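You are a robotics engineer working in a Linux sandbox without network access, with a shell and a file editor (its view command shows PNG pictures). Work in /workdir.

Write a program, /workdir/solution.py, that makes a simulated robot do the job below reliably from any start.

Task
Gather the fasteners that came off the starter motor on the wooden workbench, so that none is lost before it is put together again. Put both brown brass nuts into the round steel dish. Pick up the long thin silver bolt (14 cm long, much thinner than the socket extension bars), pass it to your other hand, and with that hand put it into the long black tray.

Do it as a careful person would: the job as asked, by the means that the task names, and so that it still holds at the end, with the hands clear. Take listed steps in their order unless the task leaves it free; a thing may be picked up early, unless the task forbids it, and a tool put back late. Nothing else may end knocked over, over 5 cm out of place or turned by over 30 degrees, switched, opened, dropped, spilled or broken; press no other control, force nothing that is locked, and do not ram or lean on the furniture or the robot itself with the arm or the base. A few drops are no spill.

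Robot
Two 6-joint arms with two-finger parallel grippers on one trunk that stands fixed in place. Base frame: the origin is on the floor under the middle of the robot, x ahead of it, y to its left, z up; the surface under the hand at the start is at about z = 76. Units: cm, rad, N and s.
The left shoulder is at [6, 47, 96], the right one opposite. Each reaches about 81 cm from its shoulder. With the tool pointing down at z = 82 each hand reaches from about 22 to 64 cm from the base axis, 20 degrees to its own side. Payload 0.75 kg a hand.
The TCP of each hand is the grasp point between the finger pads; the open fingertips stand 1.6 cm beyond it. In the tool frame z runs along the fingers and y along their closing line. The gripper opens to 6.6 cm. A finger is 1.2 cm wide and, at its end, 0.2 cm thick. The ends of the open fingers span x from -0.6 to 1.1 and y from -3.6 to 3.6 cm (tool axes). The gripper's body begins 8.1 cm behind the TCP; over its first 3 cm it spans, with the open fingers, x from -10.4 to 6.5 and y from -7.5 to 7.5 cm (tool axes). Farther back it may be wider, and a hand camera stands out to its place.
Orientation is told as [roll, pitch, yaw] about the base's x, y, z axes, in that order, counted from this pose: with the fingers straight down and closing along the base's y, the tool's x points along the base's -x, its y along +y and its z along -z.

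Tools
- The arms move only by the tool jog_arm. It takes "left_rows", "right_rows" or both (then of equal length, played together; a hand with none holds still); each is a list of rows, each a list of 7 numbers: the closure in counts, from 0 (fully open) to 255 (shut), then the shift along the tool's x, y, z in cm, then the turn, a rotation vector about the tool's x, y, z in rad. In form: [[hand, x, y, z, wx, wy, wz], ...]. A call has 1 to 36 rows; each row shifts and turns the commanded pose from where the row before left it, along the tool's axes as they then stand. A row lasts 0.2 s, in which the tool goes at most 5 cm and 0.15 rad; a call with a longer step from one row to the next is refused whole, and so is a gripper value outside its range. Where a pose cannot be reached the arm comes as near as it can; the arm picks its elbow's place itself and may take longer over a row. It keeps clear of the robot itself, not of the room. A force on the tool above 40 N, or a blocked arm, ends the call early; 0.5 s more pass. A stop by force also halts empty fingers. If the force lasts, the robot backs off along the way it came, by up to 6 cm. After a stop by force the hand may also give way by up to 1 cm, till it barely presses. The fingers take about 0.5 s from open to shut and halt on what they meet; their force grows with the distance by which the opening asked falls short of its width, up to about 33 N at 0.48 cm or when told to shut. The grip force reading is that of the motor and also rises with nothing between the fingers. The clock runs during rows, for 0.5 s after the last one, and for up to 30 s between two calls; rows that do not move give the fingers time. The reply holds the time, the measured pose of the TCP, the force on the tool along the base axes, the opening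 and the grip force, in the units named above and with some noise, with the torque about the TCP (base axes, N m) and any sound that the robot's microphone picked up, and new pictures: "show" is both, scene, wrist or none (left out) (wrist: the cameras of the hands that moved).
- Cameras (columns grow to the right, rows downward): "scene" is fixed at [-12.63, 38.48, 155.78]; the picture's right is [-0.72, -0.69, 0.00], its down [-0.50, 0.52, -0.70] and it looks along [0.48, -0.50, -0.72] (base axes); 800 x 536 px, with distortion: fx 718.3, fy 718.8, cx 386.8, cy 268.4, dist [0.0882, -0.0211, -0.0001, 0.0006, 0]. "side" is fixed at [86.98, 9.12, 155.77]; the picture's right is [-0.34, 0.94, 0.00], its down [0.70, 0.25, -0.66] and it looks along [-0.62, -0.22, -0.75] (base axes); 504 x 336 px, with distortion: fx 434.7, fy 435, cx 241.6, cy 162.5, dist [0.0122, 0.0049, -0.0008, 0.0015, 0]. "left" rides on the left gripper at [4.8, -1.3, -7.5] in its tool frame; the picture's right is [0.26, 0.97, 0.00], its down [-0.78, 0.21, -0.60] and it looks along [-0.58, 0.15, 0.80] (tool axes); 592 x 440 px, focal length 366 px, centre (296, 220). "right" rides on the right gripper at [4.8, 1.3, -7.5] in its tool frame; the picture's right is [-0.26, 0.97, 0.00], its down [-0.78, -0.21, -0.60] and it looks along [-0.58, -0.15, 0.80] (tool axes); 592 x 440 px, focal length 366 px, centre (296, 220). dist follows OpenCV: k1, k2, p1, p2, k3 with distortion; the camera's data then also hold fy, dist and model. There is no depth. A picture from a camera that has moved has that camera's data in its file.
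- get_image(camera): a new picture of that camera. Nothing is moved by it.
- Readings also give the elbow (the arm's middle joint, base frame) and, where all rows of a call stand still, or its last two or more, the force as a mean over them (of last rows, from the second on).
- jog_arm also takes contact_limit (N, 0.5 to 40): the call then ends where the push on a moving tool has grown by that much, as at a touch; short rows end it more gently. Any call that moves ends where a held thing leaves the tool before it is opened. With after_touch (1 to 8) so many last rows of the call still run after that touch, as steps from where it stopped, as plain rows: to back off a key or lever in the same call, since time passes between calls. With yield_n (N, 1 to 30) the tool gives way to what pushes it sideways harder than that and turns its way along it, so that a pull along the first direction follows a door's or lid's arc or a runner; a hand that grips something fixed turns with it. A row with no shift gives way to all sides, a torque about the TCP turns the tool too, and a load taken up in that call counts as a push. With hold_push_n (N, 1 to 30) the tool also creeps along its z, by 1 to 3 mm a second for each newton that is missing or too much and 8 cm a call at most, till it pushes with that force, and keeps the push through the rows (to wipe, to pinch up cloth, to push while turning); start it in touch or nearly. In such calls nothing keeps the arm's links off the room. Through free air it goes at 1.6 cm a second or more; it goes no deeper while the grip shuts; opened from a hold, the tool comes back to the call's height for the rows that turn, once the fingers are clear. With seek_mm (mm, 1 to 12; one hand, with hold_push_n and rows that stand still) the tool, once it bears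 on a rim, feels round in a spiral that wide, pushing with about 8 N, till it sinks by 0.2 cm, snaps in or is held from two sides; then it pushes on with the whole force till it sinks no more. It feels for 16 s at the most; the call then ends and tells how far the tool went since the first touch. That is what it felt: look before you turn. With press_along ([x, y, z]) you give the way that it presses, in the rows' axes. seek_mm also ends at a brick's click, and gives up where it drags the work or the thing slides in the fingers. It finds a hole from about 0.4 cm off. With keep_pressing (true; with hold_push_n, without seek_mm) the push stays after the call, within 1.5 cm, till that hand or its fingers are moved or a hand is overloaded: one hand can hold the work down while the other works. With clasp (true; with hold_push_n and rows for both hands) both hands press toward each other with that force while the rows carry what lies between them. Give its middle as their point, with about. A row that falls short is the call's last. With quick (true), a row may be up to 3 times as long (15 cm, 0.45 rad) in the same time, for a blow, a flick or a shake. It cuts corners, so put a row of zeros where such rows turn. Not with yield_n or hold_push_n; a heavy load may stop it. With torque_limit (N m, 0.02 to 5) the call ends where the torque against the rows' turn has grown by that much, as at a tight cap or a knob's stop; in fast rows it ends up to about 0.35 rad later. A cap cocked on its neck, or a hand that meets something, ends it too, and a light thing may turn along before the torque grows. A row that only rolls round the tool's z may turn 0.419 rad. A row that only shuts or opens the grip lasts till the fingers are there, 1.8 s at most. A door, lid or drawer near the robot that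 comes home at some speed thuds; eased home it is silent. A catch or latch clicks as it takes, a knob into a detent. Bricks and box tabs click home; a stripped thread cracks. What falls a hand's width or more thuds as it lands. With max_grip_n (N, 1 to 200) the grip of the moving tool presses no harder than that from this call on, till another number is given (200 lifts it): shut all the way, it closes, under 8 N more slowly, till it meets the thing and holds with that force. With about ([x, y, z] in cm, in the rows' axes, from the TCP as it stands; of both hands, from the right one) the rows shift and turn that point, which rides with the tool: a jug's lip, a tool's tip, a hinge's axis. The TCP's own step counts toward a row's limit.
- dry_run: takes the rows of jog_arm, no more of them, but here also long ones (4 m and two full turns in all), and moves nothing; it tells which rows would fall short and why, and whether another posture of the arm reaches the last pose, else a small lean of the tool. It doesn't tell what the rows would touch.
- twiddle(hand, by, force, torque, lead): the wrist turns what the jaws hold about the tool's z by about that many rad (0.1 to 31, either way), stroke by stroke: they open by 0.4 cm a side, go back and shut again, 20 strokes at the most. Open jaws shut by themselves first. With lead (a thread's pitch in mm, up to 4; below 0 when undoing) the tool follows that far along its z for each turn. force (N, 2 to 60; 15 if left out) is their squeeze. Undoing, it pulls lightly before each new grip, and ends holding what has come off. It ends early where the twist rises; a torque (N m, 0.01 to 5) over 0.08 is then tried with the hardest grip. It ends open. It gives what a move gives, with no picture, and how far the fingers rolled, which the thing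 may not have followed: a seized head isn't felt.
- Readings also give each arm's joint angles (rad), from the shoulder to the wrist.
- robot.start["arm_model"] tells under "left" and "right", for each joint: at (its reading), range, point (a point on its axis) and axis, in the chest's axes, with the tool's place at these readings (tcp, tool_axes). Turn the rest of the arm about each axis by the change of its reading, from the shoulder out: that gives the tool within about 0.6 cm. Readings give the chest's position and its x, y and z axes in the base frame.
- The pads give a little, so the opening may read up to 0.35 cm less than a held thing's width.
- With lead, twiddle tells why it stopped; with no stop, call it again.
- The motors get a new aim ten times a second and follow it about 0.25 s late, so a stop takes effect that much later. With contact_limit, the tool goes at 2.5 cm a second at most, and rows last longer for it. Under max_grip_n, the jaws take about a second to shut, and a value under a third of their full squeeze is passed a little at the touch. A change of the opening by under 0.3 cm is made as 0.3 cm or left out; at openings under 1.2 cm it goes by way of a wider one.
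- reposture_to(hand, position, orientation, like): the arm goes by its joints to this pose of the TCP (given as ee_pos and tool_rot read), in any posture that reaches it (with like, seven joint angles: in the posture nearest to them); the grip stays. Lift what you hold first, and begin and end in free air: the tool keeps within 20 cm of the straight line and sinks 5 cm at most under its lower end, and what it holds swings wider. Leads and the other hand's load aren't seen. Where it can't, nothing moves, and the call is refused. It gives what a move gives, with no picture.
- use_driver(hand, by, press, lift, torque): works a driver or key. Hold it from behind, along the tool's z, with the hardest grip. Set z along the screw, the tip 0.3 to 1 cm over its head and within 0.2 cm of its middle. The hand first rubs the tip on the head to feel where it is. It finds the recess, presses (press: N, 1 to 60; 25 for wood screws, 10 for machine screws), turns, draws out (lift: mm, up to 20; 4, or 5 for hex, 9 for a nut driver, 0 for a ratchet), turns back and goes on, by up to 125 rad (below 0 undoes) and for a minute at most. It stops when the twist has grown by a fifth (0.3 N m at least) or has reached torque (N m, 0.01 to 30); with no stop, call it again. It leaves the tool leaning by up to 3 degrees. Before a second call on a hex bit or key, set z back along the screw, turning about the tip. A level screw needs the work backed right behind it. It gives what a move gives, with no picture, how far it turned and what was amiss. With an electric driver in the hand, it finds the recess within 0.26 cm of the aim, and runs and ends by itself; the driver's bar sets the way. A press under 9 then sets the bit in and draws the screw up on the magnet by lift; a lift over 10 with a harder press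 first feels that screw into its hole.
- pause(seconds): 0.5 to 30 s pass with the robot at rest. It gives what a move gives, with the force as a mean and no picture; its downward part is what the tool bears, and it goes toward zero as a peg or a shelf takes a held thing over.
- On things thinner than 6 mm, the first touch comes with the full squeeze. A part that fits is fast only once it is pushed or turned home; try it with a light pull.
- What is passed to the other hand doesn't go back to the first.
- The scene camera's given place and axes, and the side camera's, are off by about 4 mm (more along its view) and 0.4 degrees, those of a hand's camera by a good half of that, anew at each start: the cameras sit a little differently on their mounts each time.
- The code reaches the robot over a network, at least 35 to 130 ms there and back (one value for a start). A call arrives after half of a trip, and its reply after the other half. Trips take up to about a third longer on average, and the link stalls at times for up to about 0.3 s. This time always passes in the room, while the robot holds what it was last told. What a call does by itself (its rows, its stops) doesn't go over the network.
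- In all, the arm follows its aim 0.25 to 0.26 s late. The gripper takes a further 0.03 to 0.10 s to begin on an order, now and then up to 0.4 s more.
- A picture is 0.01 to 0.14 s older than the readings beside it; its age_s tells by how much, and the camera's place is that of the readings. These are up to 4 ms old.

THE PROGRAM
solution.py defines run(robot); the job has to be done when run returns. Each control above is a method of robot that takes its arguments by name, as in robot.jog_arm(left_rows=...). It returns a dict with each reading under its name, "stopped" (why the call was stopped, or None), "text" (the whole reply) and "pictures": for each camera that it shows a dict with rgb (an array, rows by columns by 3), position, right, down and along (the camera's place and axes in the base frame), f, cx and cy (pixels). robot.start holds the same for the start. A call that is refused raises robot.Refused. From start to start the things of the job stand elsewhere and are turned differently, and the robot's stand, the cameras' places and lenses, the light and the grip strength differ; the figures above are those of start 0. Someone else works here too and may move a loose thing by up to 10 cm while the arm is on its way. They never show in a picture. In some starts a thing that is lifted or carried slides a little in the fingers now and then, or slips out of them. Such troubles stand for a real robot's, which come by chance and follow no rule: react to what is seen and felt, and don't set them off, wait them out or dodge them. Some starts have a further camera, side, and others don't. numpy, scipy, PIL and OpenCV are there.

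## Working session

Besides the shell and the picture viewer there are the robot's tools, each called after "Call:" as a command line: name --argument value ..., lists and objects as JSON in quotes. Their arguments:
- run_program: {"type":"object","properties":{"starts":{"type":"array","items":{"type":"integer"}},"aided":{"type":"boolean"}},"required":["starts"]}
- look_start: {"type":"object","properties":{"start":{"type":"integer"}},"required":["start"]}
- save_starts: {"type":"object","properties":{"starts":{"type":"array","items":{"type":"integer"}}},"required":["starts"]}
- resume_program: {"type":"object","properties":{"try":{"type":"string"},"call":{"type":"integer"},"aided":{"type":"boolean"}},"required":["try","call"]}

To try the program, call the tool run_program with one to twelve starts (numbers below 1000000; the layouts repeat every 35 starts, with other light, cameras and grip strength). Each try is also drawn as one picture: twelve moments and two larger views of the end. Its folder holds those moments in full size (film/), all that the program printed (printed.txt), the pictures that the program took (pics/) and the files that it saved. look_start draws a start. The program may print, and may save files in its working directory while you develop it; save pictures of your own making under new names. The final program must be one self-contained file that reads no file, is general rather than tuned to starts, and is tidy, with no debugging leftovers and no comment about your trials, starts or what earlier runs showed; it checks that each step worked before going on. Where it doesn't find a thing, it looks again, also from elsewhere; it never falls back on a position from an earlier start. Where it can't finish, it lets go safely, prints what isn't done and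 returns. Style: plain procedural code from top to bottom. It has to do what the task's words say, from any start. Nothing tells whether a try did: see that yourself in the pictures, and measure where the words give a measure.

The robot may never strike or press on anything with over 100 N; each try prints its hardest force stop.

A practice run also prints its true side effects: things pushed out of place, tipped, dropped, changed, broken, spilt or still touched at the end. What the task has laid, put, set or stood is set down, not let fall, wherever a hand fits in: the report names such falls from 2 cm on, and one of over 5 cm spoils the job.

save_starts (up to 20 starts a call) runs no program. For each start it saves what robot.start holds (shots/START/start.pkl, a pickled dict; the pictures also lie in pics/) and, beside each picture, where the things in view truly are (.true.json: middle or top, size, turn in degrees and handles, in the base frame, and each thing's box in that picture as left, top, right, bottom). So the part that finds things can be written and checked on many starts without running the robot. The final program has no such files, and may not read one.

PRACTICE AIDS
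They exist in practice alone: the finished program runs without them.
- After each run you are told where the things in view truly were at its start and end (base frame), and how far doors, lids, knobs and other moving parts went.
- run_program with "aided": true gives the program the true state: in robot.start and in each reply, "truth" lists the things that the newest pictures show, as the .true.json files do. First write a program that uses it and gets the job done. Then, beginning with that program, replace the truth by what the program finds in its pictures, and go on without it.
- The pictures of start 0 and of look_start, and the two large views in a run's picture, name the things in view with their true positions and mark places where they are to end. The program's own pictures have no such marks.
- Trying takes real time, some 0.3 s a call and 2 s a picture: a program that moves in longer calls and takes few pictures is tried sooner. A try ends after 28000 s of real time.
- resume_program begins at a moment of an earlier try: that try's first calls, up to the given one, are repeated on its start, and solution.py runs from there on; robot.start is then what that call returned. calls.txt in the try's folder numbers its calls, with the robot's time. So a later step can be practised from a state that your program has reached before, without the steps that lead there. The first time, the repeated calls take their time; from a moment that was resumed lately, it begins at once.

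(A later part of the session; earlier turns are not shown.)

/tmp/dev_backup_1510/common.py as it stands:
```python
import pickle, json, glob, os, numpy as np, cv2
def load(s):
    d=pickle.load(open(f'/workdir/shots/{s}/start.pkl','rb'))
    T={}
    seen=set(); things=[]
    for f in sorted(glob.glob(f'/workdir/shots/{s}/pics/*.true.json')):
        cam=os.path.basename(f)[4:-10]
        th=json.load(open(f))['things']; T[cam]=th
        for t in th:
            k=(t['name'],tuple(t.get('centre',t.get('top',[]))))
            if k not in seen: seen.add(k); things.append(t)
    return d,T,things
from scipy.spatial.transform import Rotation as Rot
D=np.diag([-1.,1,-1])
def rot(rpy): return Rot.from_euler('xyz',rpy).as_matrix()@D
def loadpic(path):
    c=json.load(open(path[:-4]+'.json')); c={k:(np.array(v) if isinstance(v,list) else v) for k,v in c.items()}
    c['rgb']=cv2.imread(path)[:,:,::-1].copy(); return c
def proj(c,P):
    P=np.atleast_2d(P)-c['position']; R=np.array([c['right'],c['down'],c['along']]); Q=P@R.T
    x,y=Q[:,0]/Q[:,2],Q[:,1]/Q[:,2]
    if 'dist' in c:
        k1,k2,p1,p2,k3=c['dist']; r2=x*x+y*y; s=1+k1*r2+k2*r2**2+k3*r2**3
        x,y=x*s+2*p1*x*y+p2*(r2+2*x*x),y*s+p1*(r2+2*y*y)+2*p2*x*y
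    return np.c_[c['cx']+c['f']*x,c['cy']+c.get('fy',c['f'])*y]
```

View /workdir/runs/022_start58/film.png

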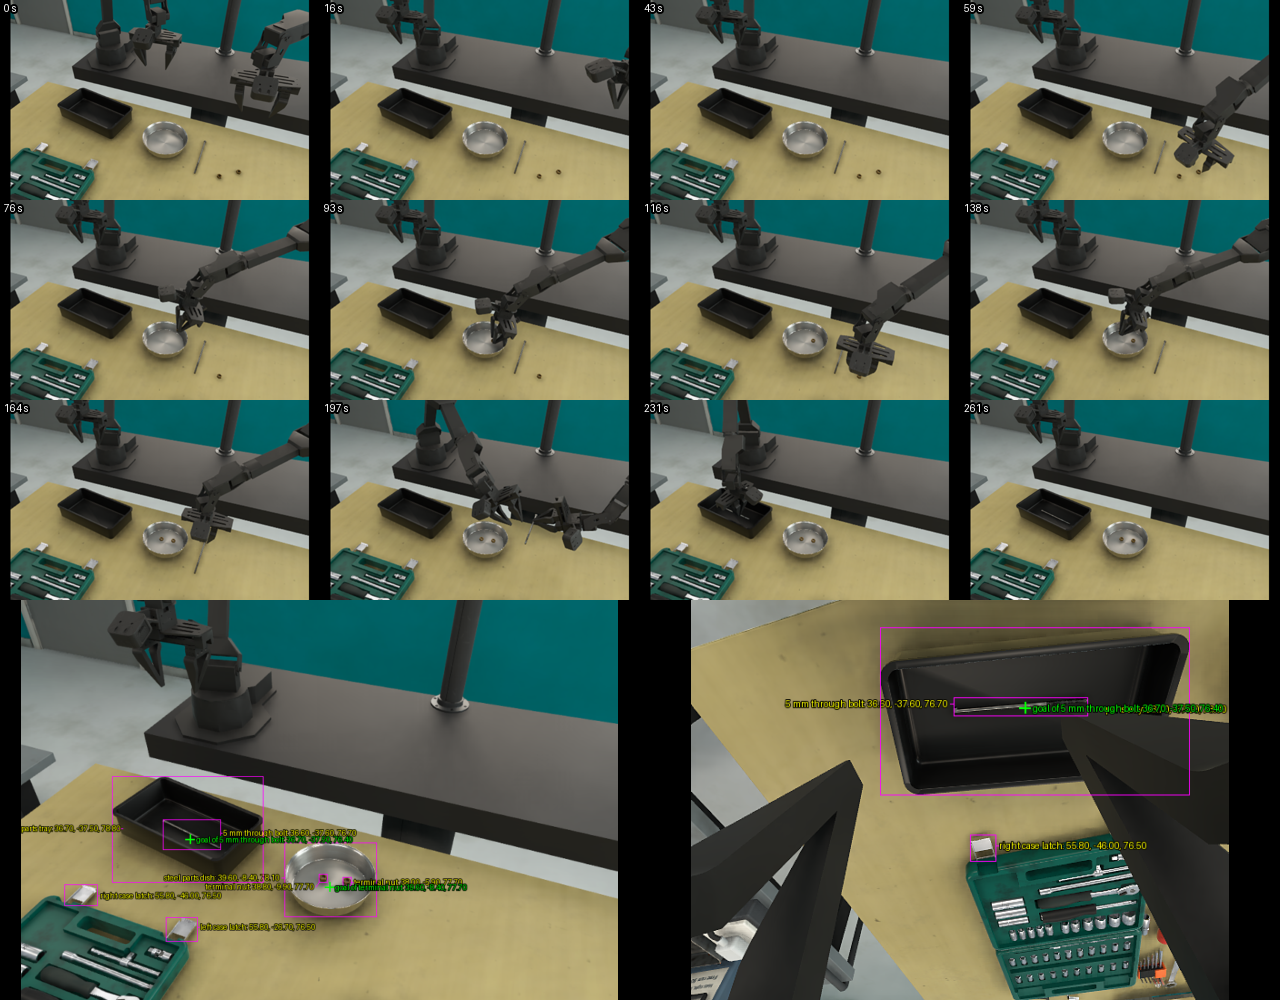

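Call:
run_program --starts '[602052,425063,32633,81744,964360,485842,214982,150261,994010,449681,468259,969352]'

```text
start 602052: the program ran to its end; ended at 428 s after 299 calls; force stops 0; side effects: none; picture: runs/023_start602052/film.png
truly, at the start (base frame, cm): terminal nut middle [35.3, 14.3, 76.3], turned -84.0 degrees; steel parts dish middle [43.2, -12.3, 78.1], turned -102.0 degrees; terminal nut middle [46.0, 12.0, 76.3], turned -4.0 degrees; 5 mm through bolt middle [40.0, -1.0, 76.3], turned -90.0 degrees; black tray top [40.1, -39.2, 76.4], turned 175.0 degrees; parts tray middle [40.1, -39.2, 78.8], turned 175.0 degrees; left case latch middle [55.8, -31.7, 76.5], turned to 0.0 degrees (shut -90.0, open 0.0); pinion middle [58.2, 8.9, 81.4], turned to 0.0 degrees (shut 0.0, open 360.0); swivel adapter middle [62.0, -30.6, 78.0], turned -180.0 degrees; pinion shaft middle [59.6, 8.2, 81.2], slid to -0.0 (shut 0.0, open 1.1); swivel block middle [62.0, -31.5, 78.0], turned to -0.0 degrees (shut -40.0, open 40.0); swivel adapter's drive middle [62.0, -32.5, 78.0], turned to 0.0 degrees (shut -40.0, open 40.0); tee bar head middle [64.5, -35.4, 77.9], slid to -0.0 (shut -4.9, open 4.9); sliding tee bar middle [64.8, -35.4, 78.0], turned 180.0 degrees; drive adapter middle [69.7, -26.5, 76.9], turned -112.0 degrees; starter motor middle [67.7, 2.6, 79.6], turned -117.0 degrees
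truly, at the end (base frame, cm): terminal nut middle [44.3, -13.8, 77.7], turned -121.0 degrees; steel parts dish middle [43.1, -12.2, 78.1], turned -102.0 degrees; terminal nut middle [42.5, -10.9, 77.7], turned -60.0 degrees; 5 mm through bolt middle [40.3, -39.6, 76.7], turned 83.0 degrees; black tray top [40.0, -39.7, 76.4], turned 174.0 degrees; parts tray middle [40.0, -39.7, 78.8], turned 174.0 degrees; right case latch middle [55.8, -51.0, 76.5], turned to 0.0 degrees (shut -90.0, open 0.0); left case latch middle [55.8, -31.7, 76.5], turned to 0.0 degrees (shut -90.0, open 0.0); swivel adapter's drive middle [62.0, -32.5, 78.0], turned to 0.0 degrees (shut -40.0, open 40.0); swivel block middle [62.0, -31.5, 78.0], turned to -0.0 degrees (shut -40.0, open 40.0); swivel adapter middle [62.0, -30.6, 78.0], turned -180.0 degrees
truly, parts that move: left case latch turns from -90 (shut) to 0 (open) degrees: 0 at the start, 0 to 0 on the way, 0 at the end; pinion turns from 0 (shut) to 360 (open) degrees: 0 at the start, 0 to 0 on the way, 0 at the end; pinion shaft slides from 0 (shut) to 11 (open) mm: -0 at the start, -0 to -0 on the way, -0 at the end; swivel block turns from -40 (shut) to 40 (open) degrees: -0 at the start, -0 to -0 on the way, -0 at the end; swivel adapter's drive turns from -40 (shut) to 40 (open) degrees: 0 at the start, 0 to 0 on the way, 0 at the end; tee bar head slides from -49 (shut) to 49 (open) mm: -0 at the start, -0 to -0 on the way, -0 at the end; right case latch turns from -90 (shut) to 0 (open) degrees: 0 at the start, 0 to 0 on the way, 0 at the end; ratchet reversing lever turns from -25 (shut) to 0 (open) degrees: -25 at the start, -25 to -25 on the way, -25 at the end
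Starting over: the nut isn't in the right hand
Starting over: the bolt has been moved
Done: both nuts are in the dish and the bolt is in the tray.

start 425063: the program ran to its end; ended at 272 s after 191 calls; force stops 0; side effects: none; picture: runs/023_start425063/film.png
truly, at the start (base frame, cm): terminal nut middle [41.4, 16.2, 76.3], turned 153.0 degrees; steel parts dish middle [39.6, -8.4, 78.1], turned 37.0 degrees; terminal nut middle [45.2, 11.1, 76.3], turned 57.0 degrees; 5 mm through bolt middle [40.0, 4.0, 76.3], turned -90.0 degrees; black tray top [36.1, -37.4, 76.4], turned -99.0 degrees; pinion middle [58.2, 13.9, 81.4], turned to 0.0 degrees (shut 0.0, open 360.0); parts tray middle [36.1, -37.4, 78.8], turned -99.0 degrees; left case latch middle [55.8, -26.7, 76.5], turned to 0.0 degrees (shut -90.0, open 0.0); starter motor middle [67.7, 7.6, 79.6], turned -117.0 degrees; swivel adapter middle [62.0, -25.6, 78.0], turned -180.0 degrees; swivel block middle [62.0, -26.5, 78.0], turned to -0.0 degrees (shut -40.0, open 40.0); swivel adapter's drive middle [62.0, -27.5, 78.0], turned to 0.0 degrees (shut -40.0, open 40.0); tee bar head middle [64.5, -30.4, 77.9], slid to -0.0 (shut -4.9, open 4.9); sliding tee bar middle [64.8, -30.4, 78.0], turned -180.0 degrees
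truly, at the end (base frame, cm): terminal nut middle [37.8, -5.7, 77.7], turned 120.0 degrees; steel parts dish middle [39.6, -8.4, 78.1], turned 37.0 degrees; terminal nut middle [38.8, -10.0, 77.7], turned 0.0 degrees; 5 mm through bolt middle [36.3, -37.3, 76.7], turned 167.0 degrees; black tray top [36.1, -37.4, 76.4], turned -99.0 degrees; parts tray middle [36.1, -37.4, 78.8], turned -99.0 degrees; right case latch middle [55.8, -46.0, 76.5], turned to 0.0 degrees (shut -90.0, open 0.0); left case latch middle [55.8, -26.7, 76.5], turned to 0.0 degrees (shut -90.0, open 0.0)
truly, parts that move: pinion turns from 0 (shut) to 360 (open) degrees: 0 at the start, 0 to 0 on the way, 0 at the end; left case latch turns from -90 (shut) to 0 (open) degrees: 0 at the start, 0 to 0 on the way, 0 at the end; swivel block turns from -40 (shut) to 40 (open) degrees: -0 at the start, -0 to -0 on the way, -0 at the end; swivel adapter's drive turns from -40 (shut) to 40 (open) degrees: 0 at the start, 0 to 0 on the way, 0 at the end; tee bar head slides from -49 (shut) to 49 (open) mm: -0 at the start, -0 to -0 on the way, -0 at the end; right case latch turns from -90 (shut) to 0 (open) degrees: 0 at the start, 0 to 0 on the way, 0 at the end; ratchet reversing lever turns from -25 (shut) to 0 (open) degrees: -25 at the start, -25 to -25 on the way, -25 at the end
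Done: both nuts are in the dish and the bolt is in the tray.

start 32633: the program ran to its end; ended at 265 s after 189 calls; force stops 0; side effects: none; picture: runs/023_start32633/film.png
truly, at the start (base frame, cm): terminal nut middle [52.0, 15.1, 76.3], turned -63.0 degrees; steel parts dish middle [31.4, -14.2, 78.1], turned 141.0 degrees; terminal nut middle [52.1, 18.4, 76.3], turned 80.0 degrees; 5 mm through bolt middle [40.0, 4.0, 76.3], turned -90.0 degrees; black tray top [36.1, -37.4, 76.4], turned 165.0 degrees; pinion middle [58.2, 13.9, 81.4], turned to 0.0 degrees (shut 0.0, open 360.0); parts tray middle [36.1, -37.4, 78.8], turned 165.0 degrees
truly, at the end (base frame, cm): terminal nut middle [34.6, -14.2, 77.7], turned -120.0 degrees; steel parts dish middle [31.4, -14.2, 78.1], turned 141.0 degrees; terminal nut middle [31.2, -13.0, 77.7], turned 59.0 degrees; 5 mm through bolt middle [36.1, -37.7, 76.7], turned 73.0 degrees; black tray top [35.9, -37.8, 76.4], turned 165.0 degrees; parts tray middle [35.9, -37.8, 78.8], turned 165.0 degrees; right case latch middle [55.8, -46.0, 76.5], turned to 0.0 degrees (shut -90.0, open 0.0); left case latch middle [55.8, -26.7, 76.5], turned to 0.0 degrees (shut -90.0, open 0.0); swivel adapter's drive middle [62.0, -27.5, 78.0], turned to 0.0 degrees (shut -40.0, open 40.0); swivel block middle [62.0, -26.5, 78.0], turned to -0.0 degrees (shut -40.0, open 40.0)
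truly, parts that move: pinion turns from 0 (shut) to 360 (open) degrees: 0 at the start, 0 to 0 on the way, 0 at the end; right case latch turns from -90 (shut) to 0 (open) degrees: 0 at the start, 0 to 0 on the way, 0 at the end; left case latch turns from -90 (shut) to 0 (open) degrees: 0 at the start, 0 to 0 on the way, 0 at the end; swivel adapter's drive turns from -40 (shut) to 40 (open) degrees: 0 at the start, 0 to 0 on the way, 0 at the end; swivel block turns from -40 (shut) to 40 (open) degrees: -0 at the start, -0 to -0 on the way, -0 at the end; tee bar head slides from -49 (shut) to 49 (open) mm: -0 at the start, -0 to -0 on the way, -0 at the end
Done: both nuts are in the dish and the bolt is in the tray.

start 81744: the program ran to its end; ended at 291 s after 207 calls; force stops 0; side effects: none; picture: runs/023_start81744/film.png
truly, at the start (base frame, cm): terminal nut middle [46.9, 27.9, 76.3], turned 129.0 degrees; steel parts dish middle [31.5, 1.0, 78.1], turned 41.0 degrees; terminal nut middle [52.7, 20.5, 76.3], turned -30.0 degrees; 5 mm through bolt middle [40.0, 14.0, 76.3], turned -90.0 degrees; black tray top [34.9, -23.1, 76.4], turned -13.0 degrees; parts tray middle [34.9, -23.1, 78.8], turned -13.0 degrees; left case latch middle [55.8, -16.7, 76.5], turned to 0.0 degrees (shut -90.0, open 0.0); pinion middle [58.2, 23.9, 81.4], turned to 0.0 degrees (shut 0.0, open 360.0); swivel adapter middle [62.0, -15.6, 78.0], turned -180.0 degrees; swivel block middle [62.0, -16.5, 78.0], turned to -0.0 degrees (shut -40.0, open 40.0); swivel adapter's drive middle [62.0, -17.5, 78.0], turned to 0.0 degrees (shut -40.0, open 40.0); tee bar head middle [64.5, -20.4, 77.9], slid to -0.0 (shut -4.9, open 4.9); sliding tee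 bar middle [64.8, -20.4, 78.0], turned -180.0 degrees; starter motor middle [67.7, 17.6, 79.6], turned -117.0 degrees; drive adapter middle [69.7, -11.5, 76.9], turned -112.0 degrees; long extension bar middle [66.8, -21.8, 78.0], turned 0.0 degrees
truly, at the end (base frame, cm): terminal nut middle [30.5, 2.5, 77.7], turned 90.0 degrees; steel parts dish middle [31.5, 1.0, 78.1], turned 41.0 degrees; terminal nut middle [33.8, 2.6, 77.7], turned -15.0 degrees; 5 mm through bolt middle [35.2, -23.8, 76.7], turned 75.0 degrees; black tray top [34.8, -23.3, 76.4], turned -13.0 degrees; parts tray middle [34.8, -23.3, 78.8], turned -13.0 degrees; right case latch middle [55.8, -36.0, 76.5], turned to 0.0 degrees (shut -90.0, open 0.0); pinion middle [58.2, 23.9, 81.4], turned to 0.0 degrees (shut 0.0, open 360.0)
truly, parts that move: left case latch turns from -90 (shut) to 0 (open) degrees: 0 at the start, 0 to 0 on the way, 0 at the end; pinion turns from 0 (shut) to 360 (open) degrees: 0 at the start, 0 to 0 on the way, 0 at the end; swivel block turns from -40 (shut) to 40 (open) degrees: -0 at the start, -0 to -0 on the way, -0 at the end; swivel adapter's drive turns from -40 (shut) to 40 (open) degrees: 0 at the start, 0 to 0 on the way, 0 at the end; tee bar head slides from -49 (shut) to 49 (open) mm: -0 at the start, -0 to -0 on the way, -0 at the end; right case latch turns from -90 (shut) to 0 (open) degrees: 0 at the start, 0 to 0 on the way, 0 at the end; ratchet reversing lever turns from -25 (shut) to 0 (open) degrees: -25 at the start, -25 to -25 on the way, -25 at the end
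Done: both nuts are in the dish and the bolt is in the tray.

start 964360: the program ran to its end; ended at 504 s after 371 calls; force stops 0; side effects: none; picture: runs/023_start964360/film.png
truly, at the start (base frame, cm): terminal nut middle [49.4, 28.5, 76.3], turned 44.0 degrees; steel parts dish middle [43.4, 0.6, 78.1], turned 6.0 degrees; terminal nut middle [39.5, 22.6, 76.3], turned -107.0 degrees; 5 mm through bolt middle [40.0, 14.0, 76.3], turned -90.0 degrees; black tray top [33.0, -27.5, 76.4], turned -52.0 degrees; parts tray middle [33.0, -27.5, 78.8], turned -52.0 degrees; left case latch middle [55.8, -16.7, 76.5], turned to 0.0 degrees (shut -90.0, open 0.0); swivel adapter middle [62.0, -15.6, 78.0], turned -180.0 degrees; swivel block middle [62.0, -16.5, 78.0], turned to -0.0 degrees (shut -40.0, open 40.0); swivel adapter's drive middle [62.0, -17.5, 78.0], turned to 0.0 degrees (shut -40.0, open 40.0); pinion middle [58.2, 23.9, 81.4], turned to 0.0 degrees (shut 0.0, open 360.0); tee bar head middle [64.5, -20.4, 77.9], slid to -0.0 (shut -4.9, open 4.9); sliding tee bar middle [64.8, -20.4, 78.0], turned -180.0 degrees; drive adapter middle [69.7, -11.5, 76.9], turned -112.0 degrees; long extension bar middle [66.8, -21.8, 78.0], turned 0.0 degrees; black hex key middle [69.0, 5.7, 76.2], turned 2.0 degrees
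truly, at the end (base frame, cm): terminal nut middle [40.8, 0.9, 77.7], turned 45.0 degrees; steel parts dish middle [43.4, 0.6, 78.1], turned 6.0 degrees; terminal nut middle [42.6, 3.4, 77.7], turned -90.0 degrees; 5 mm through bolt middle [32.4, -27.3, 76.7], turned -142.0 degrees; black tray top [32.9, -27.6, 76.4], turned -52.0 degrees; parts tray middle [32.9, -27.6, 78.8], turned -52.0 degrees; right case latch middle [55.8, -36.0, 76.5], turned to 0.0 degrees (shut -90.0, open 0.0); pinion middle [58.2, 23.9, 81.4], turned to 0.0 degrees (shut 0.0, open 360.0)
truly, parts that move: left case latch turns from -90 (shut) to 0 (open) degrees: 0 at the start, 0 to 0 on the way, 0 at the end; swivel block turns from -40 (shut) to 40 (open) degrees: -0 at the start, -0 to -0 on the way, -0 at the end; swivel adapter's drive turns from -40 (shut) to 40 (open) degrees: 0 at the start, 0 to 0 on the way, 0 at the end; pinion turns from 0 (shut) to 360 (open) degrees: 0 at the start, 0 to 0 on the way, 0 at the end; tee bar head slides from -49 (shut) to 49 (open) mm: -0 at the start, -0 to -0 on the way, -0 at the end; right case latch turns from -90 (shut) to 0 (open) degrees: 0 at the start, 0 to 0 on the way, 0 at the end
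Starting over: the bolt isn't in the left hand
Starting over: stopped in row 5 (left hand): the held thing left the tool; the commanded pose is now the measured one
Starting over: stopped in row 5 (left hand): the held thing left the tool; the commanded pose is now the measured one
Done: both nuts are in the dish and the bolt is in the tray.

start 485842: the program ran to its end; ended at 360 s after 266 calls; force stops 0; side effects: none; picture: runs/023_start485842/film.png
truly, at the start (base frame, cm): terminal nut middle [27.6, 6.9, 76.3], turned -103.0 degrees; steel parts dish middle [35.3, -5.6, 78.1], turned 89.0 degrees; terminal nut middle [47.4, -2.0, 76.3], turned 159.0 degrees; 5 mm through bolt middle [40.0, 4.0, 76.3], turned -90.0 degrees; black tray top [39.7, -37.1, 76.4], turned -150.0 degrees; pinion middle [58.2, 13.9, 81.4], turned to 0.0 degrees (shut 0.0, open 360.0); starter motor middle [67.7, 7.6, 79.6], turned -117.0 degrees; parts tray middle [39.7, -37.1, 78.8], turned -150.0 degrees; left case latch middle [55.8, -26.7, 76.5], turned to 0.0 degrees (shut -90.0, open 0.0); black hex key middle [68.9, -4.3, 76.2], turned 2.0 degrees; swivel adapter middle [62.0, -25.6, 78.0], turned -180.0 degrees; small hex key middle [72.5, -5.6, 76.6], turned -134.0 degrees; swivel block middle [62.0, -26.5, 78.0], turned to -0.0 degrees (shut -40.0, open 40.0)
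truly, at the end (base frame, cm): terminal nut middle [33.6, -2.9, 77.7], turned -105.0 degrees; steel parts dish middle [35.3, -5.6, 78.1], turned 89.0 degrees; terminal nut middle [31.8, -5.7, 77.7], turned 150.0 degrees; 5 mm through bolt middle [39.5, -37.4, 76.7], turned 121.0 degrees; black tray top [39.7, -37.1, 76.4], turned -150.0 degrees; parts tray middle [39.7, -37.1, 78.8], turned -150.0 degrees; right case latch middle [55.8, -46.0, 76.5], turned to 0.0 degrees (shut -90.0, open 0.0); left case latch middle [55.8, -26.7, 76.5], turned to 0.0 degrees (shut -90.0, open 0.0); swivel adapter's drive middle [62.0, -27.5, 78.0], turned to 0.0 degrees (shut -40.0, open 40.0)
truly, parts that move: pinion turns from 0 (shut) to 360 (open) degrees: 0 at the start, 0 to 0 on the way, 0 at the end; left case latch turns from -90 (shut) to 0 (open) degrees: 0 at the start, 0 to 0 on the way, 0 at the end; swivel block turns from -40 (shut) to 40 (open) degrees: -0 at the start, -0 to -0 on the way, -0 at the end; right case latch turns from -90 (shut) to 0 (open) degrees: 0 at the start, 0 to 0 on the way, 0 at the end; swivel adapter's drive turns from -40 (shut) to 40 (open) degrees: 0 at the start, 0 to 0 on the way, 0 at the end; tee bar head slides from -49 (shut) to 49 (open) mm: -0 at the start, -0 to -0 on the way, -0 at the end; ratchet reversing lever turns from -25 (shut) to 0 (open) degrees: -25 at the start, -25 to -25 on the way, -25 at the end
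Starting over: stopped in row 5 (left hand): the held thing left the tool; the commanded pose is now the measured one
Done: both nuts are in the dish and the bolt is in the tray.

start 214982: the program ran to its end; ended at 474 s after 359 calls; force stops 0; side effects: none; picture: runs/023_start214982/film.png
truly, at the start (base frame, cm): terminal nut middle [39.6, 20.8, 76.3], turned 162.0 degrees; steel parts dish middle [37.4, -19.0, 78.1], turned 153.0 degrees; terminal nut middle [50.8, 12.8, 76.3], turned -162.0 degrees; 5 mm through bolt middle [40.0, 4.0, 76.3], turned -90.0 degrees; black tray top [41.2, -41.4, 76.4], turned -177.0 degrees; left case latch middle [55.8, -26.7, 76.5], turned to 0.0 degrees (shut -90.0, open 0.0); parts tray middle [41.2, -41.4, 78.8], turned -177.0 degrees; swivel adapter middle [62.0, -25.6, 78.0], turned -180.0 degrees; swivel block middle [62.0, -26.5, 78.0], turned to -0.0 degrees (shut -40.0, open 40.0); swivel adapter's drive middle [62.0, -27.5, 78.0], turned to 0.0 degrees (shut -40.0, open 40.0); tee bar head middle [64.5, -30.4, 77.9], slid to -0.0 (shut -4.9, open 4.9); sliding tee bar middle [64.8, -30.4, 78.0], turned 180.0 degrees; long extension bar middle [66.8, -31.8, 78.0], turned 0.0 degrees; drive adapter middle [69.7, -21.5, 76.9], turned -112.0 degrees; ratchet reversing lever middle [70.2, -26.8, 78.7], turned to -25.0 degrees (shut -25.0, open 0.0); pinion middle [58.2, 13.9, 81.4], turned to 0.0 degrees (shut 0.0, open 360.0)
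truly, at the end (base frame, cm): terminal nut middle [39.9, -20.8, 77.7], turned 135.0 degrees; steel parts dish middle [37.4, -19.0, 78.1], turned 153.0 degrees; terminal nut middle [36.0, -21.9, 77.7], turned -165.0 degrees; 5 mm through bolt middle [40.8, -40.8, 76.7], turned 92.0 degrees; black tray top [41.2, -41.4, 76.4], turned -177.0 degrees; parts tray middle [41.2, -41.4, 78.8], turned -177.0 degrees; right case latch middle [55.8, -46.0, 76.5], turned to 0.0 degrees (shut -90.0, open 0.0); left case latch middle [55.8, -26.7, 76.5], turned to 0.0 degrees (shut -90.0, open 0.0); swivel adapter's drive middle [62.0, -27.5, 78.0], turned to 0.0 degrees (shut -40.0, open 40.0); swivel block middle [62.0, -26.5, 78.0], turned to -0.0 degrees (shut -40.0, open 40.0); swivel adapter middle [62.0, -25.6, 78.0], turned -180.0 degrees
truly, parts that move: left case latch turns from -90 (shut) to 0 (open) degrees: 0 at the start, 0 to 0 on the way, 0 at the end; swivel block turns from -40 (shut) to 40 (open) degrees: -0 at the start, -0 to -0 on the way, -0 at the end; swivel adapter's drive turns from -40 (shut) to 40 (open) degrees: 0 at the start, 0 to 0 on the way, 0 at the end; tee bar head slides from -49 (shut) to 49 (open) mm: -0 at the start, -0 to -0 on the way, -0 at the end; ratchet reversing lever turns from -25 (shut) to 0 (open) degrees: -25 at the start, -25 to -25 on the way, -25 at the end; pinion turns from 0 (shut) to 360 (open) degrees: 0 at the start, 0 to 0 on the way, 0 at the end; right case latch turns from -90 (shut) to 0 (open) degrees: 0 at the start, 0 to 0 on the way, 0 at the end
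Starting over: the bolt isn't in the left hand
Done: both nuts are in the dish and the bolt is in the tray.

start 150261: the program ran to its end; ended at 265 s after 199 calls; force stops 0; side effects: none; picture: runs/023_start150261/film.png
truly, at the start (base frame, cm): terminal nut middle [40.3, 18.3, 76.3], turned 137.0 degrees; steel parts dish middle [34.6, 2.6, 78.1], turned 164.0 degrees; terminal nut middle [50.3, 24.7, 76.3], turned 86.0 degrees; 5 mm through bolt middle [40.0, 14.0, 76.3], turned -90.0 degrees; black tray top [42.9, -28.8, 76.4], turned 32.0 degrees; parts tray middle [42.9, -28.8, 78.8], turned 32.0 degrees; left case latch middle [55.8, -16.7, 76.5], turned to 0.0 degrees (shut -90.0, open 0.0); swivel adapter middle [62.0, -15.6, 78.0], turned -180.0 degrees; swivel block middle [62.0, -16.5, 78.0], turned to -0.0 degrees (shut -40.0, open 40.0); pinion middle [58.2, 23.9, 81.4], turned to 0.0 degrees (shut 0.0, open 360.0); swivel adapter's drive middle [62.0, -17.5, 78.0], turned to 0.0 degrees (shut -40.0, open 40.0); tee bar head middle [64.5, -20.4, 77.9], slid to -0.0 (shut -4.9, open 4.9); sliding tee bar middle [64.8, -20.4, 78.0], turned 180.0 degrees; long extension bar middle [66.8, -21.8, 78.0], turned 0.0 degrees; drive adapter middle [69.7, -11.5, 76.9], turned -112.0 degrees; ratchet reversing lever middle [70.2, -16.8, 78.7], turned to -25.0 degrees (shut -25.0, open 0.0)
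truly, at the end (base frame, cm): terminal nut middle [31.7, 4.5, 77.7], turned 150.0 degrees; steel parts dish middle [34.7, 2.8, 78.1], turned 164.0 degrees; terminal nut middle [35.5, 4.6, 77.7], turned 90.0 degrees; 5 mm through bolt middle [42.6, -29.6, 76.7], turned 121.0 degrees; black tray top [42.9, -28.8, 76.4], turned 32.0 degrees; parts tray middle [42.9, -28.8, 78.8], turned 32.0 degrees; right case latch middle [55.8, -36.0, 76.5], turned to 0.0 degrees (shut -90.0, open 0.0); pinion middle [58.2, 23.9, 81.4], turned to 0.0 degrees (shut 0.0, open 360.0)
truly, parts that move: left case latch turns from -90 (shut) to 0 (open) degrees: 0 at the start, 0 to 0 on the way, 0 at the end; swivel block turns from -40 (shut) to 40 (open) degrees: -0 at the start, -0 to -0 on the way, -0 at the end; pinion turns from 0 (shut) to 360 (open) degrees: 0 at the start, 0 to 0 on the way, 0 at the end; swivel adapter's drive turns from -40 (shut) to 40 (open) degrees: 0 at the start, 0 to 0 on the way, 0 at the end; tee bar head slides from -49 (shut) to 49 (open) mm: -0 at the start, -0 to -0 on the way, -0 at the end; ratchet reversing lever turns from -25 (shut) to 0 (open) degrees: -25 at the start, -25 to -25 on the way, -25 at the end; right case latch turns from -90 (shut) to 0 (open) degrees: 0 at the start, 0 to 0 on the way, 0 at the end
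Done: both nuts are in the dish and the bolt is in the tray.

start 994010: the program ran to its end; ended at 267 s after 189 calls; force stops 0; side effects: none; picture: runs/023_start994010/film.png
truly, at the start (base frame, cm): terminal nut middle [51.9, 21.7, 76.3], turned 174.0 degrees; steel parts dish middle [44.4, -1.1, 78.1], turned -175.0 degrees; terminal nut middle [46.7, 27.7, 76.3], turned -24.0 degrees; 5 mm through bolt middle [40.0, 14.0, 76.3], turned -90.0 degrees; black tray top [40.4, -25.0, 76.4], turned 109.0 degrees; parts tray middle [40.4, -25.0, 78.8], turned 109.0 degrees; pinion middle [58.2, 23.9, 81.4], turned to 0.0 degrees (shut 0.0, open 360.0); left case latch middle [55.8, -16.7, 76.5], turned to 0.0 degrees (shut -90.0, open 0.0); swivel adapter middle [62.0, -15.6, 78.0], turned -180.0 degrees; swivel block middle [62.0, -16.5, 78.0], turned to -0.0 degrees (shut -40.0, open 40.0); swivel adapter's drive middle [62.0, -17.5, 78.0], turned to 0.0 degrees (shut -40.0, open 40.0); starter motor middle [67.7, 17.6, 79.6], turned -117.0 degrees; tee bar head middle [64.5, -20.4, 77.9], slid to -0.0 (shut -4.9, open 4.9); sliding tee bar middle [64.8, -20.4, 78.0], turned -180.0 degrees; long extension bar middle [66.8, -21.8, 78.0], turned 0.0 degrees; drive adapter middle [69.7, -11.5, 76.9], turned -112.0 degrees
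truly, at the end (base frame, cm): terminal nut middle [47.5, 0.4, 77.7], turned 135.0 degrees; steel parts dish middle [44.4, -1.1, 78.1], turned -175.0 degrees; terminal nut middle [44.0, 1.5, 77.7], turned -45.0 degrees; 5 mm through bolt middle [40.4, -24.6, 76.7], turned -165.0 degrees; black tray top [40.5, -24.9, 76.4], turned 108.0 degrees; parts tray middle [40.5, -24.9, 78.8], turned 108.0 degrees; right case latch middle [55.8, -36.0, 76.5], turned to 0.0 degrees (shut -90.0, open 0.0); pinion middle [58.2, 23.9, 81.4], turned to 0.0 degrees (shut 0.0, open 360.0)
truly, parts that move: pinion turns from 0 (shut) to 360 (open) degrees: 0 at the start, 0 to 0 on the way, 0 at the end; left case latch turns from -90 (shut) to 0 (open) degrees: 0 at the start, 0 to 0 on the way, 0 at the end; swivel block turns from -40 (shut) to 40 (open) degrees: -0 at the start, -0 to -0 on the way, -0 at the end; swivel adapter's drive turns from -40 (shut) to 40 (open) degrees: 0 at the start, 0 to 0 on the way, 0 at the end; tee bar head slides from -49 (shut) to 49 (open) mm: -0 at the start, -0 to -0 on the way, -0 at the end; right case latch turns from -90 (shut) to 0 (open) degrees: 0 at the start, 0 to 0 on the way, 0 at the end
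Done: both nuts are in the dish and the bolt is in the tray.

start 449681: the program ran to its end; ended at 261 s after 193 calls; force stops 0; side effects: none; picture: runs/023_start449681/film.png
truly, at the start (base frame, cm): terminal nut middle [36.2, 16.6, 76.3], turned 92.0 degrees; steel parts dish middle [39.2, -11.4, 78.1], turned -4.0 degrees; terminal nut middle [45.5, 9.3, 76.3], turned 82.0 degrees; 5 mm through bolt middle [40.0, 4.0, 76.3], turned -90.0 degrees; black tray top [37.1, -39.3, 76.4], turned 70.0 degrees; pinion middle [58.2, 13.9, 81.4], turned to 0.0 degrees (shut 0.0, open 360.0); parts tray middle [37.1, -39.3, 78.8], turned 70.0 degrees; starter motor middle [67.7, 7.6, 79.6], turned -117.0 degrees; left case latch middle [55.8, -26.7, 76.5], turned to 0.0 degrees (shut -90.0, open 0.0); swivel adapter middle [62.0, -25.6, 78.0], turned -180.0 degrees; swivel block middle [62.0, -26.5, 78.0], turned to -0.0 degrees (shut -40.0, open 40.0); swivel adapter's drive middle [62.0, -27.5, 78.0], turned to 0.0 degrees (shut -40.0, open 40.0); tee bar head middle [64.5, -30.4, 77.9], slid to -0.0 (shut -4.9, open 4.9); sliding tee bar middle [64.8, -30.4, 78.0], turned 180.0 degrees; right case latch middle [55.8, -46.0, 76.5], turned to 0.0 degrees (shut -90.0, open 0.0); black hex key middle [68.9, -4.3, 76.2], turned 2.0 degrees
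truly, at the end (base frame, cm): terminal nut middle [38.4, -10.1, 77.7], turned 58.0 degrees; steel parts dish middle [39.2, -11.4, 78.1], turned -4.0 degrees; terminal nut middle [42.2, -11.4, 77.7], turned 75.0 degrees; 5 mm through bolt middle [37.3, -39.3, 76.7], turned 159.0 degrees; black tray top [37.0, -39.3, 76.4], turned 70.0 degrees; parts tray middle [37.0, -39.3, 78.8], turned 70.0 degrees; right case latch middle [55.8, -46.0, 76.5], turned to 0.0 degrees (shut -90.0, open 0.0); left case latch middle [55.8, -26.7, 76.5], turned to 0.0 degrees (shut -90.0, open 0.0)
truly, parts that move: pinion turns from 0 (shut) to 360 (open) degrees: 0 at the start, 0 to 0 on the way, 0 at the end; left case latch turns from -90 (shut) to 0 (open) degrees: 0 at the start, 0 to 0 on the way, 0 at the end; swivel block turns from -40 (shut) to 40 (open) degrees: -0 at the start, -0 to -0 on the way, -0 at the end; swivel adapter's drive turns from -40 (shut) to 40 (open) degrees: 0 at the start, 0 to 0 on the way, 0 at the end; tee bar head slides from -49 (shut) to 49 (open) mm: -0 at the start, -0 to -0 on the way, -0 at the end; right case latch turns from -90 (shut) to 0 (open) degrees: 0 at the start, 0 to 0 on the way, 0 at the end; ratchet reversing lever turns from -25 (shut) to 0 (open) degrees: -25 at the start, -25 to -25 on the way, -25 at the end
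Done: both nuts are in the dish and the bolt is in the tray.

start 468259: the program ran to its end; ended at 259 s after 194 calls; force stops 0; side effects: none; picture: runs/023_start468259/film.png
truly, at the start (base frame, cm): terminal nut middle [36.7, 8.5, 76.3], turned 176.0 degrees; steel parts dish middle [38.3, -13.0, 78.1], turned 16.0 degrees; terminal nut middle [49.9, 11.7, 76.3], turned -81.0 degrees; 5 mm through bolt middle [40.0, -1.0, 76.3], turned -90.0 degrees; black tray top [41.1, -40.7, 76.4], turned -126.0 degrees; pinion middle [58.2, 8.9, 81.4], turned to 0.0 degrees (shut 0.0, open 360.0); parts tray middle [41.1, -40.7, 78.8], turned -126.0 degrees; left case latch middle [55.8, -31.7, 76.5], turned to 0.0 degrees (shut -90.0, open 0.0); swivel adapter middle [62.0, -30.6, 78.0], turned -180.0 degrees; swivel block middle [62.0, -31.5, 78.0], turned to -0.0 degrees (shut -40.0, open 40.0); swivel adapter's drive middle [62.0, -32.5, 78.0], turned to 0.0 degrees (shut -40.0, open 40.0); starter motor middle [67.7, 2.6, 79.6], turned -117.0 degrees; tee bar head middle [64.5, -35.4, 77.9], slid to -0.0 (shut -4.9, open 4.9); sliding tee bar middle [64.8, -35.4, 78.0], turned 180.0 degrees; drive adapter middle [69.7, -26.5, 76.9], turned -112.0 degrees; long extension bar middle [66.8, -36.8, 78.0], turned 0.0 degrees
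truly, at the end (base frame, cm): terminal nut middle [35.1, -13.4, 77.7], turned 150.0 degrees; steel parts dish middle [38.3, -13.0, 78.1], turned 17.0 degrees; terminal nut middle [37.5, -12.0, 77.7], turned -120.0 degrees; 5 mm through bolt middle [41.2, -40.5, 76.7], turned 142.0 degrees; black tray top [41.1, -40.7, 76.4], turned -126.0 degrees; parts tray middle [41.1, -40.7, 78.8], turned -126.0 degrees; right case latch middle [55.8, -51.0, 76.5], turned to 0.0 degrees (shut -90.0, open 0.0); left case latch middle [55.8, -31.7, 76.5], turned to 0.0 degrees (shut -90.0, open 0.0); swivel adapter's drive middle [62.0, -32.5, 78.0], turned to 0.0 degrees (shut -40.0, open 40.0); swivel block middle [62.0, -31.5, 78.0], turned to -0.0 degrees (shut -40.0, open 40.0); swivel adapter middle [62.0, -30.6, 78.0], turned -180.0 degrees
truly, parts that move: pinion turns from 0 (shut) to 360 (open) degrees: 0 at the start, 0 to 0 on the way, 0 at the end; left case latch turns from -90 (shut) to 0 (open) degrees: 0 at the start, 0 to 0 on the way, 0 at the end; swivel block turns from -40 (shut) to 40 (open) degrees: -0 at the start, -0 to -0 on the way, -0 at the end; swivel adapter's drive turns from -40 (shut) to 40 (open) degrees: 0 at the start, 0 to 0 on the way, 0 at the end; tee bar head slides from -49 (shut) to 49 (open) mm: -0 at the start, -0 to -0 on the way, -0 at the end; right case latch turns from -90 (shut) to 0 (open) degrees: 0 at the start, 0 to 0 on the way, 0 at the end; ratchet reversing lever turns from -25 (shut) to 0 (open) degrees: -25 at the start, -25 to -25 on the way, -25 at the end
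Done: both nuts are in the dish and the bolt is in the tray.

start 969352: the program ran to its end; ended at 461 s after 337 calls; force stops 1, the hardest at 40 N; side effects: none; picture: runs/023_start969352/film.png
truly, at the start (base frame, cm): terminal nut middle [34.4, 25.9, 76.3], turned 123.0 degrees; steel parts dish middle [40.5, -3.7, 78.1], turned -162.0 degrees; terminal nut middle [48.5, 13.2, 76.3], turned 166.0 degrees; 5 mm through bolt middle [40.0, 9.0, 76.3], turned -90.0 degrees; black tray top [41.0, -36.2, 76.4], turned 119.0 degrees; pinion middle [58.2, 18.9, 81.4], turned to 0.0 degrees (shut 0.0, open 360.0); parts tray middle [41.0, -36.2, 78.8], turned 119.0 degrees; left case latch middle [55.8, -21.7, 76.5], turned to 0.0 degrees (shut -90.0, open 0.0); starter motor middle [67.7, 12.6, 79.6], turned -117.0 degrees; swivel adapter middle [62.0, -20.6, 78.0], turned -180.0 degrees; swivel block middle [62.0, -21.5, 78.0], turned to -0.0 degrees (shut -40.0, open 40.0); swivel adapter's drive middle [62.0, -22.5, 78.0], turned to 0.0 degrees (shut -40.0, open 40.0); tee bar head middle [64.5, -25.4, 77.9], slid to -0.0 (shut -4.9, open 4.9); sliding tee bar middle [64.8, -25.4, 78.0], turned -180.0 degrees
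truly, at the end (base frame, cm): terminal nut middle [37.6, -5.4, 77.7], turned 91.0 degrees; steel parts dish middle [40.4, -3.8, 78.1], turned -161.0 degrees; terminal nut middle [39.0, -1.2, 77.7], turned 136.0 degrees; 5 mm through bolt middle [40.5, -36.4, 76.7], turned 27.0 degrees; black tray top [40.6, -36.4, 76.4], turned 119.0 degrees; parts tray middle [40.6, -36.4, 78.8], turned 119.0 degrees; right case latch middle [55.8, -41.0, 76.5], turned to 0.0 degrees (shut -90.0, open 0.0); left case latch middle [55.8, -21.7, 76.5], turned to 0.0 degrees (shut -90.0, open 0.0); pinion middle [58.2, 18.9, 81.4], turned to 0.0 degrees (shut 0.0, open 360.0)
truly, parts that move: pinion turns from 0 (shut) to 360 (open) degrees: 0 at the start, 0 to 0 on the way, 0 at the end; left case latch turns from -90 (shut) to 0 (open) degrees: 0 at the start, 0 to 0 on the way, 0 at the end; swivel block turns from -40 (shut) to 40 (open) degrees: -0 at the start, -0 to -0 on the way, -0 at the end; swivel adapter's drive turns from -40 (shut) to 40 (open) degrees: 0 at the start, 0 to 0 on the way, 0 at the end; tee bar head slides from -49 (shut) to 49 (open) mm: -0 at the start, -0 to -0 on the way, -0 at the end; right case latch turns from -90 (shut) to 0 (open) degrees: 0 at the start, 0 to 0 on the way, 0 at the end; ratchet reversing lever turns from -25 (shut) to 0 (open) degrees: -25 at the start, -25 to -25 on the way, -25 at the end
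Starting over: stopped in row 1 (left hand): the force on the tool passed its limit at 40 N (the readings are from after the stop); the commanded pose is now the measured one
Starting over: stopped in row 5 (left hand): the held thing left the tool; the commanded pose is now the measured one
Done: both nuts are in the dish and the bolt is in the tray.
```

```bash
cd /workdir && md5sum solution.py; ls runs/023_start969352 runs/023_start969352/film; head -5 runs/023_start969352/calls.txt | cut -c1-300; grep -n -i "stop" runs/023_start969352/calls.txt | cut -c1-300; cat dev/dv.py; cat dev/show.py
```

```text
20b7aaef0a6461436bbe9c63f4f21cd0  solution.py
runs/023_start969352:
calls.txt
film
film.png
pics
printed.txt
solution.py

runs/023_start969352/film:
00_0s.png
01_21s.png
02_50s.png
03_74s.png
04_97s.png
05_122s.png
06_162s.png
07_202s.png
08_250s.png
09_310s.png
10_387s.png
11_461s.png
1 0.8 s reposture_to
2 3.0 s jog_arm
3 3.9 s reposture_to
4 5.7 s jog_arm
5 6.5 s jog_arm
import sys,pickle; sys.path.insert(0,'/workdir/dev')
from common import load
for f in('p1_motion','p2_vision','p2b_find','p3_job'):
    try: exec(compile(open(f'/workdir/dev/{f}.py').read(),f,'exec'))
    except FileNotFoundError: pass
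np.set_printoptions(precision=2,suppress=True,linewidth=220)
def loadrun(run):
    log=pickle.load(open(f'/workdir/runs/{run}/log.pkl','rb'))
    rb=SimpleNamespace(start=log[0][2]); A={h:make_arm(rb,h) for h in HANDS}; V=[]
    for i,(n,kw,r) in enumerate(log[1:],1):
        for h,p in r.get('pictures',{}).items():
            if h in A: take_readings(A[h],r); v=make_view(p,A[h]); v.rgb=p['rgb']; v.call=i; V.append(v)
    return log,A,V
def truth(s):
    d,T,th=load(s%35); g=lambda n:[t for t in th if t['name']==n]
    tr=g('black tray') or [dict(top=[41.2,-41.4,76.4],yaw=-177.)]
    return SimpleNamespace(nuts=[np.array(t['centre']) for t in g('terminal nut')],nutyaw=[t['yaw'] for t in g('terminal nut')],bolt=np.array(g('5 mm through bolt')[0]['centre']),dish=np.array(g('steel parts dish')[0]['centre']),tray=np.array(tr[0]['top']),trayyaw=tr[0]['yaw'])
def grid(ims,n,path='/workdir/dev/a.png',scale=1):
    ims=[cv2.resize(i,None,fx=scale,fy=scale,interpolation=cv2.INTER_AREA) if scale!=1 else i for i in ims]
    ims=ims+[np.zeros_like(ims[0])]*(-len(ims)%n)
    cv2.imwrite(path,np.vstack([np.hstack(ims[i:i+n]) for i in range(0,len(ims),n)]))
def u8(a,lo,hi): return cv2.cvtColor(np.uint8(np.clip((a-lo)/(hi-lo),0,1)*255),cv2.COLOR_GRAY2BGR)
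import glob
note=lambda *a:None
def loadtry(run):
    """views of a full try, keyed by picture number, with the try's calibration"""
    log,cal=pickle.load(open(f'/workdir/runs/{run}/log.pkl','rb'))
    rb=SimpleNamespace(start=log[0][2]); A={h:make_arm(rb,h) for h in HANDS}; V={}
    for h in cal: A[h].offsets,A[h].camera_place=cal[h]
    files=[f for f in sorted(glob.glob(f'/workdir/runs/{run}/pics/*.png'),key=lambda f:int(f.split('/')[-1].split('_')[0])) if '/000_' not in f]
    for i,(n,kw,r) in enumerate(log[1:],1):
        for h,p in r.get('pictures',{}).items():
            f=files.pop(0); p['rgb']=cv2.imread(f)[:,:,::-1].copy()
            if h in A: take_readings(A[h],r)
            v=make_view(p,A.get(h)); v.rgb=p['rgb']; v.call=i; V[int(f.split('/')[-1].split('_')[0])]=v
    return log,A,V
def vessel(D,x,y,yaw=0.): return SimpleNamespace(**D,place=np.array([x,y,76.]),yaw=yaw)
import json
def loadfinal(run):
    """views of a final-build try, rebuilt from the pictures' json; calibrated from the first 9"""
    d,_,_=load(0); rb=SimpleNamespace(start=d); A={h:make_arm(rb,h) for h in HANDS}; V={}
    for f in sorted(glob.glob(f'/workdir/runs/{run}/pics/*.png')):
        n,h=f.split('/')[-1][:-4].split('_')
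        if n=='000': continue
        j=json.load(open(f[:-4]+'.json')); j=j.get('camera',j); a=A[h]
        cam=np.array([j['right'],j['down'],j['along']]); axes=cam.T@a.camera_axes
        u,_,vt=np.linalg.svd(axes); axes=u@vt
        a.joints=inverse(a,np.array(j['position'])-axes@a.camera_place,axes)
        V[int(n)]=(dict(j,rgb=cv2.imread(f)[:,:,::-1].copy()),a,a.joints)
    def view(n,opening=6.6):
        p,a,q=V[n]; a.joints,a.opening=q,opening; v=make_view(p,a); v.rgb=p['rgb']; return v
    views=[view(n) for n in sorted(V)[:9]]
    job=SimpleNamespace(arms=list(A.values()),dish=SimpleNamespace(**DISH,place=None,yaw=0.),tray=SimpleNamespace(**TRAY,place=None,yaw=0.),nuts_done=[])
    for a in job.arms: fit_camera_mount(a,[v for v in views if v.arm is a])
    calibrate(job.arms,job.dish,views); take_stock(job,views)
    return job,view,views
import sys; exec(open('/workdir/dev/dv.py').read())
import glob
run=sys.argv[1]; ims=[]
for n in sys.argv[4:]:
    f=glob.glob(f'/workdir/runs/{run}/pics/{int(n):03d}_*.png')[0]; im=cv2.resize(cv2.imread(f),(592,440)); cv2.putText(im,n,(5,430),0,0.8,(0,0,255),2); ims.append(im)
grid(ims,int(sys.argv[2]),scale=float(sys.argv[3]))
```

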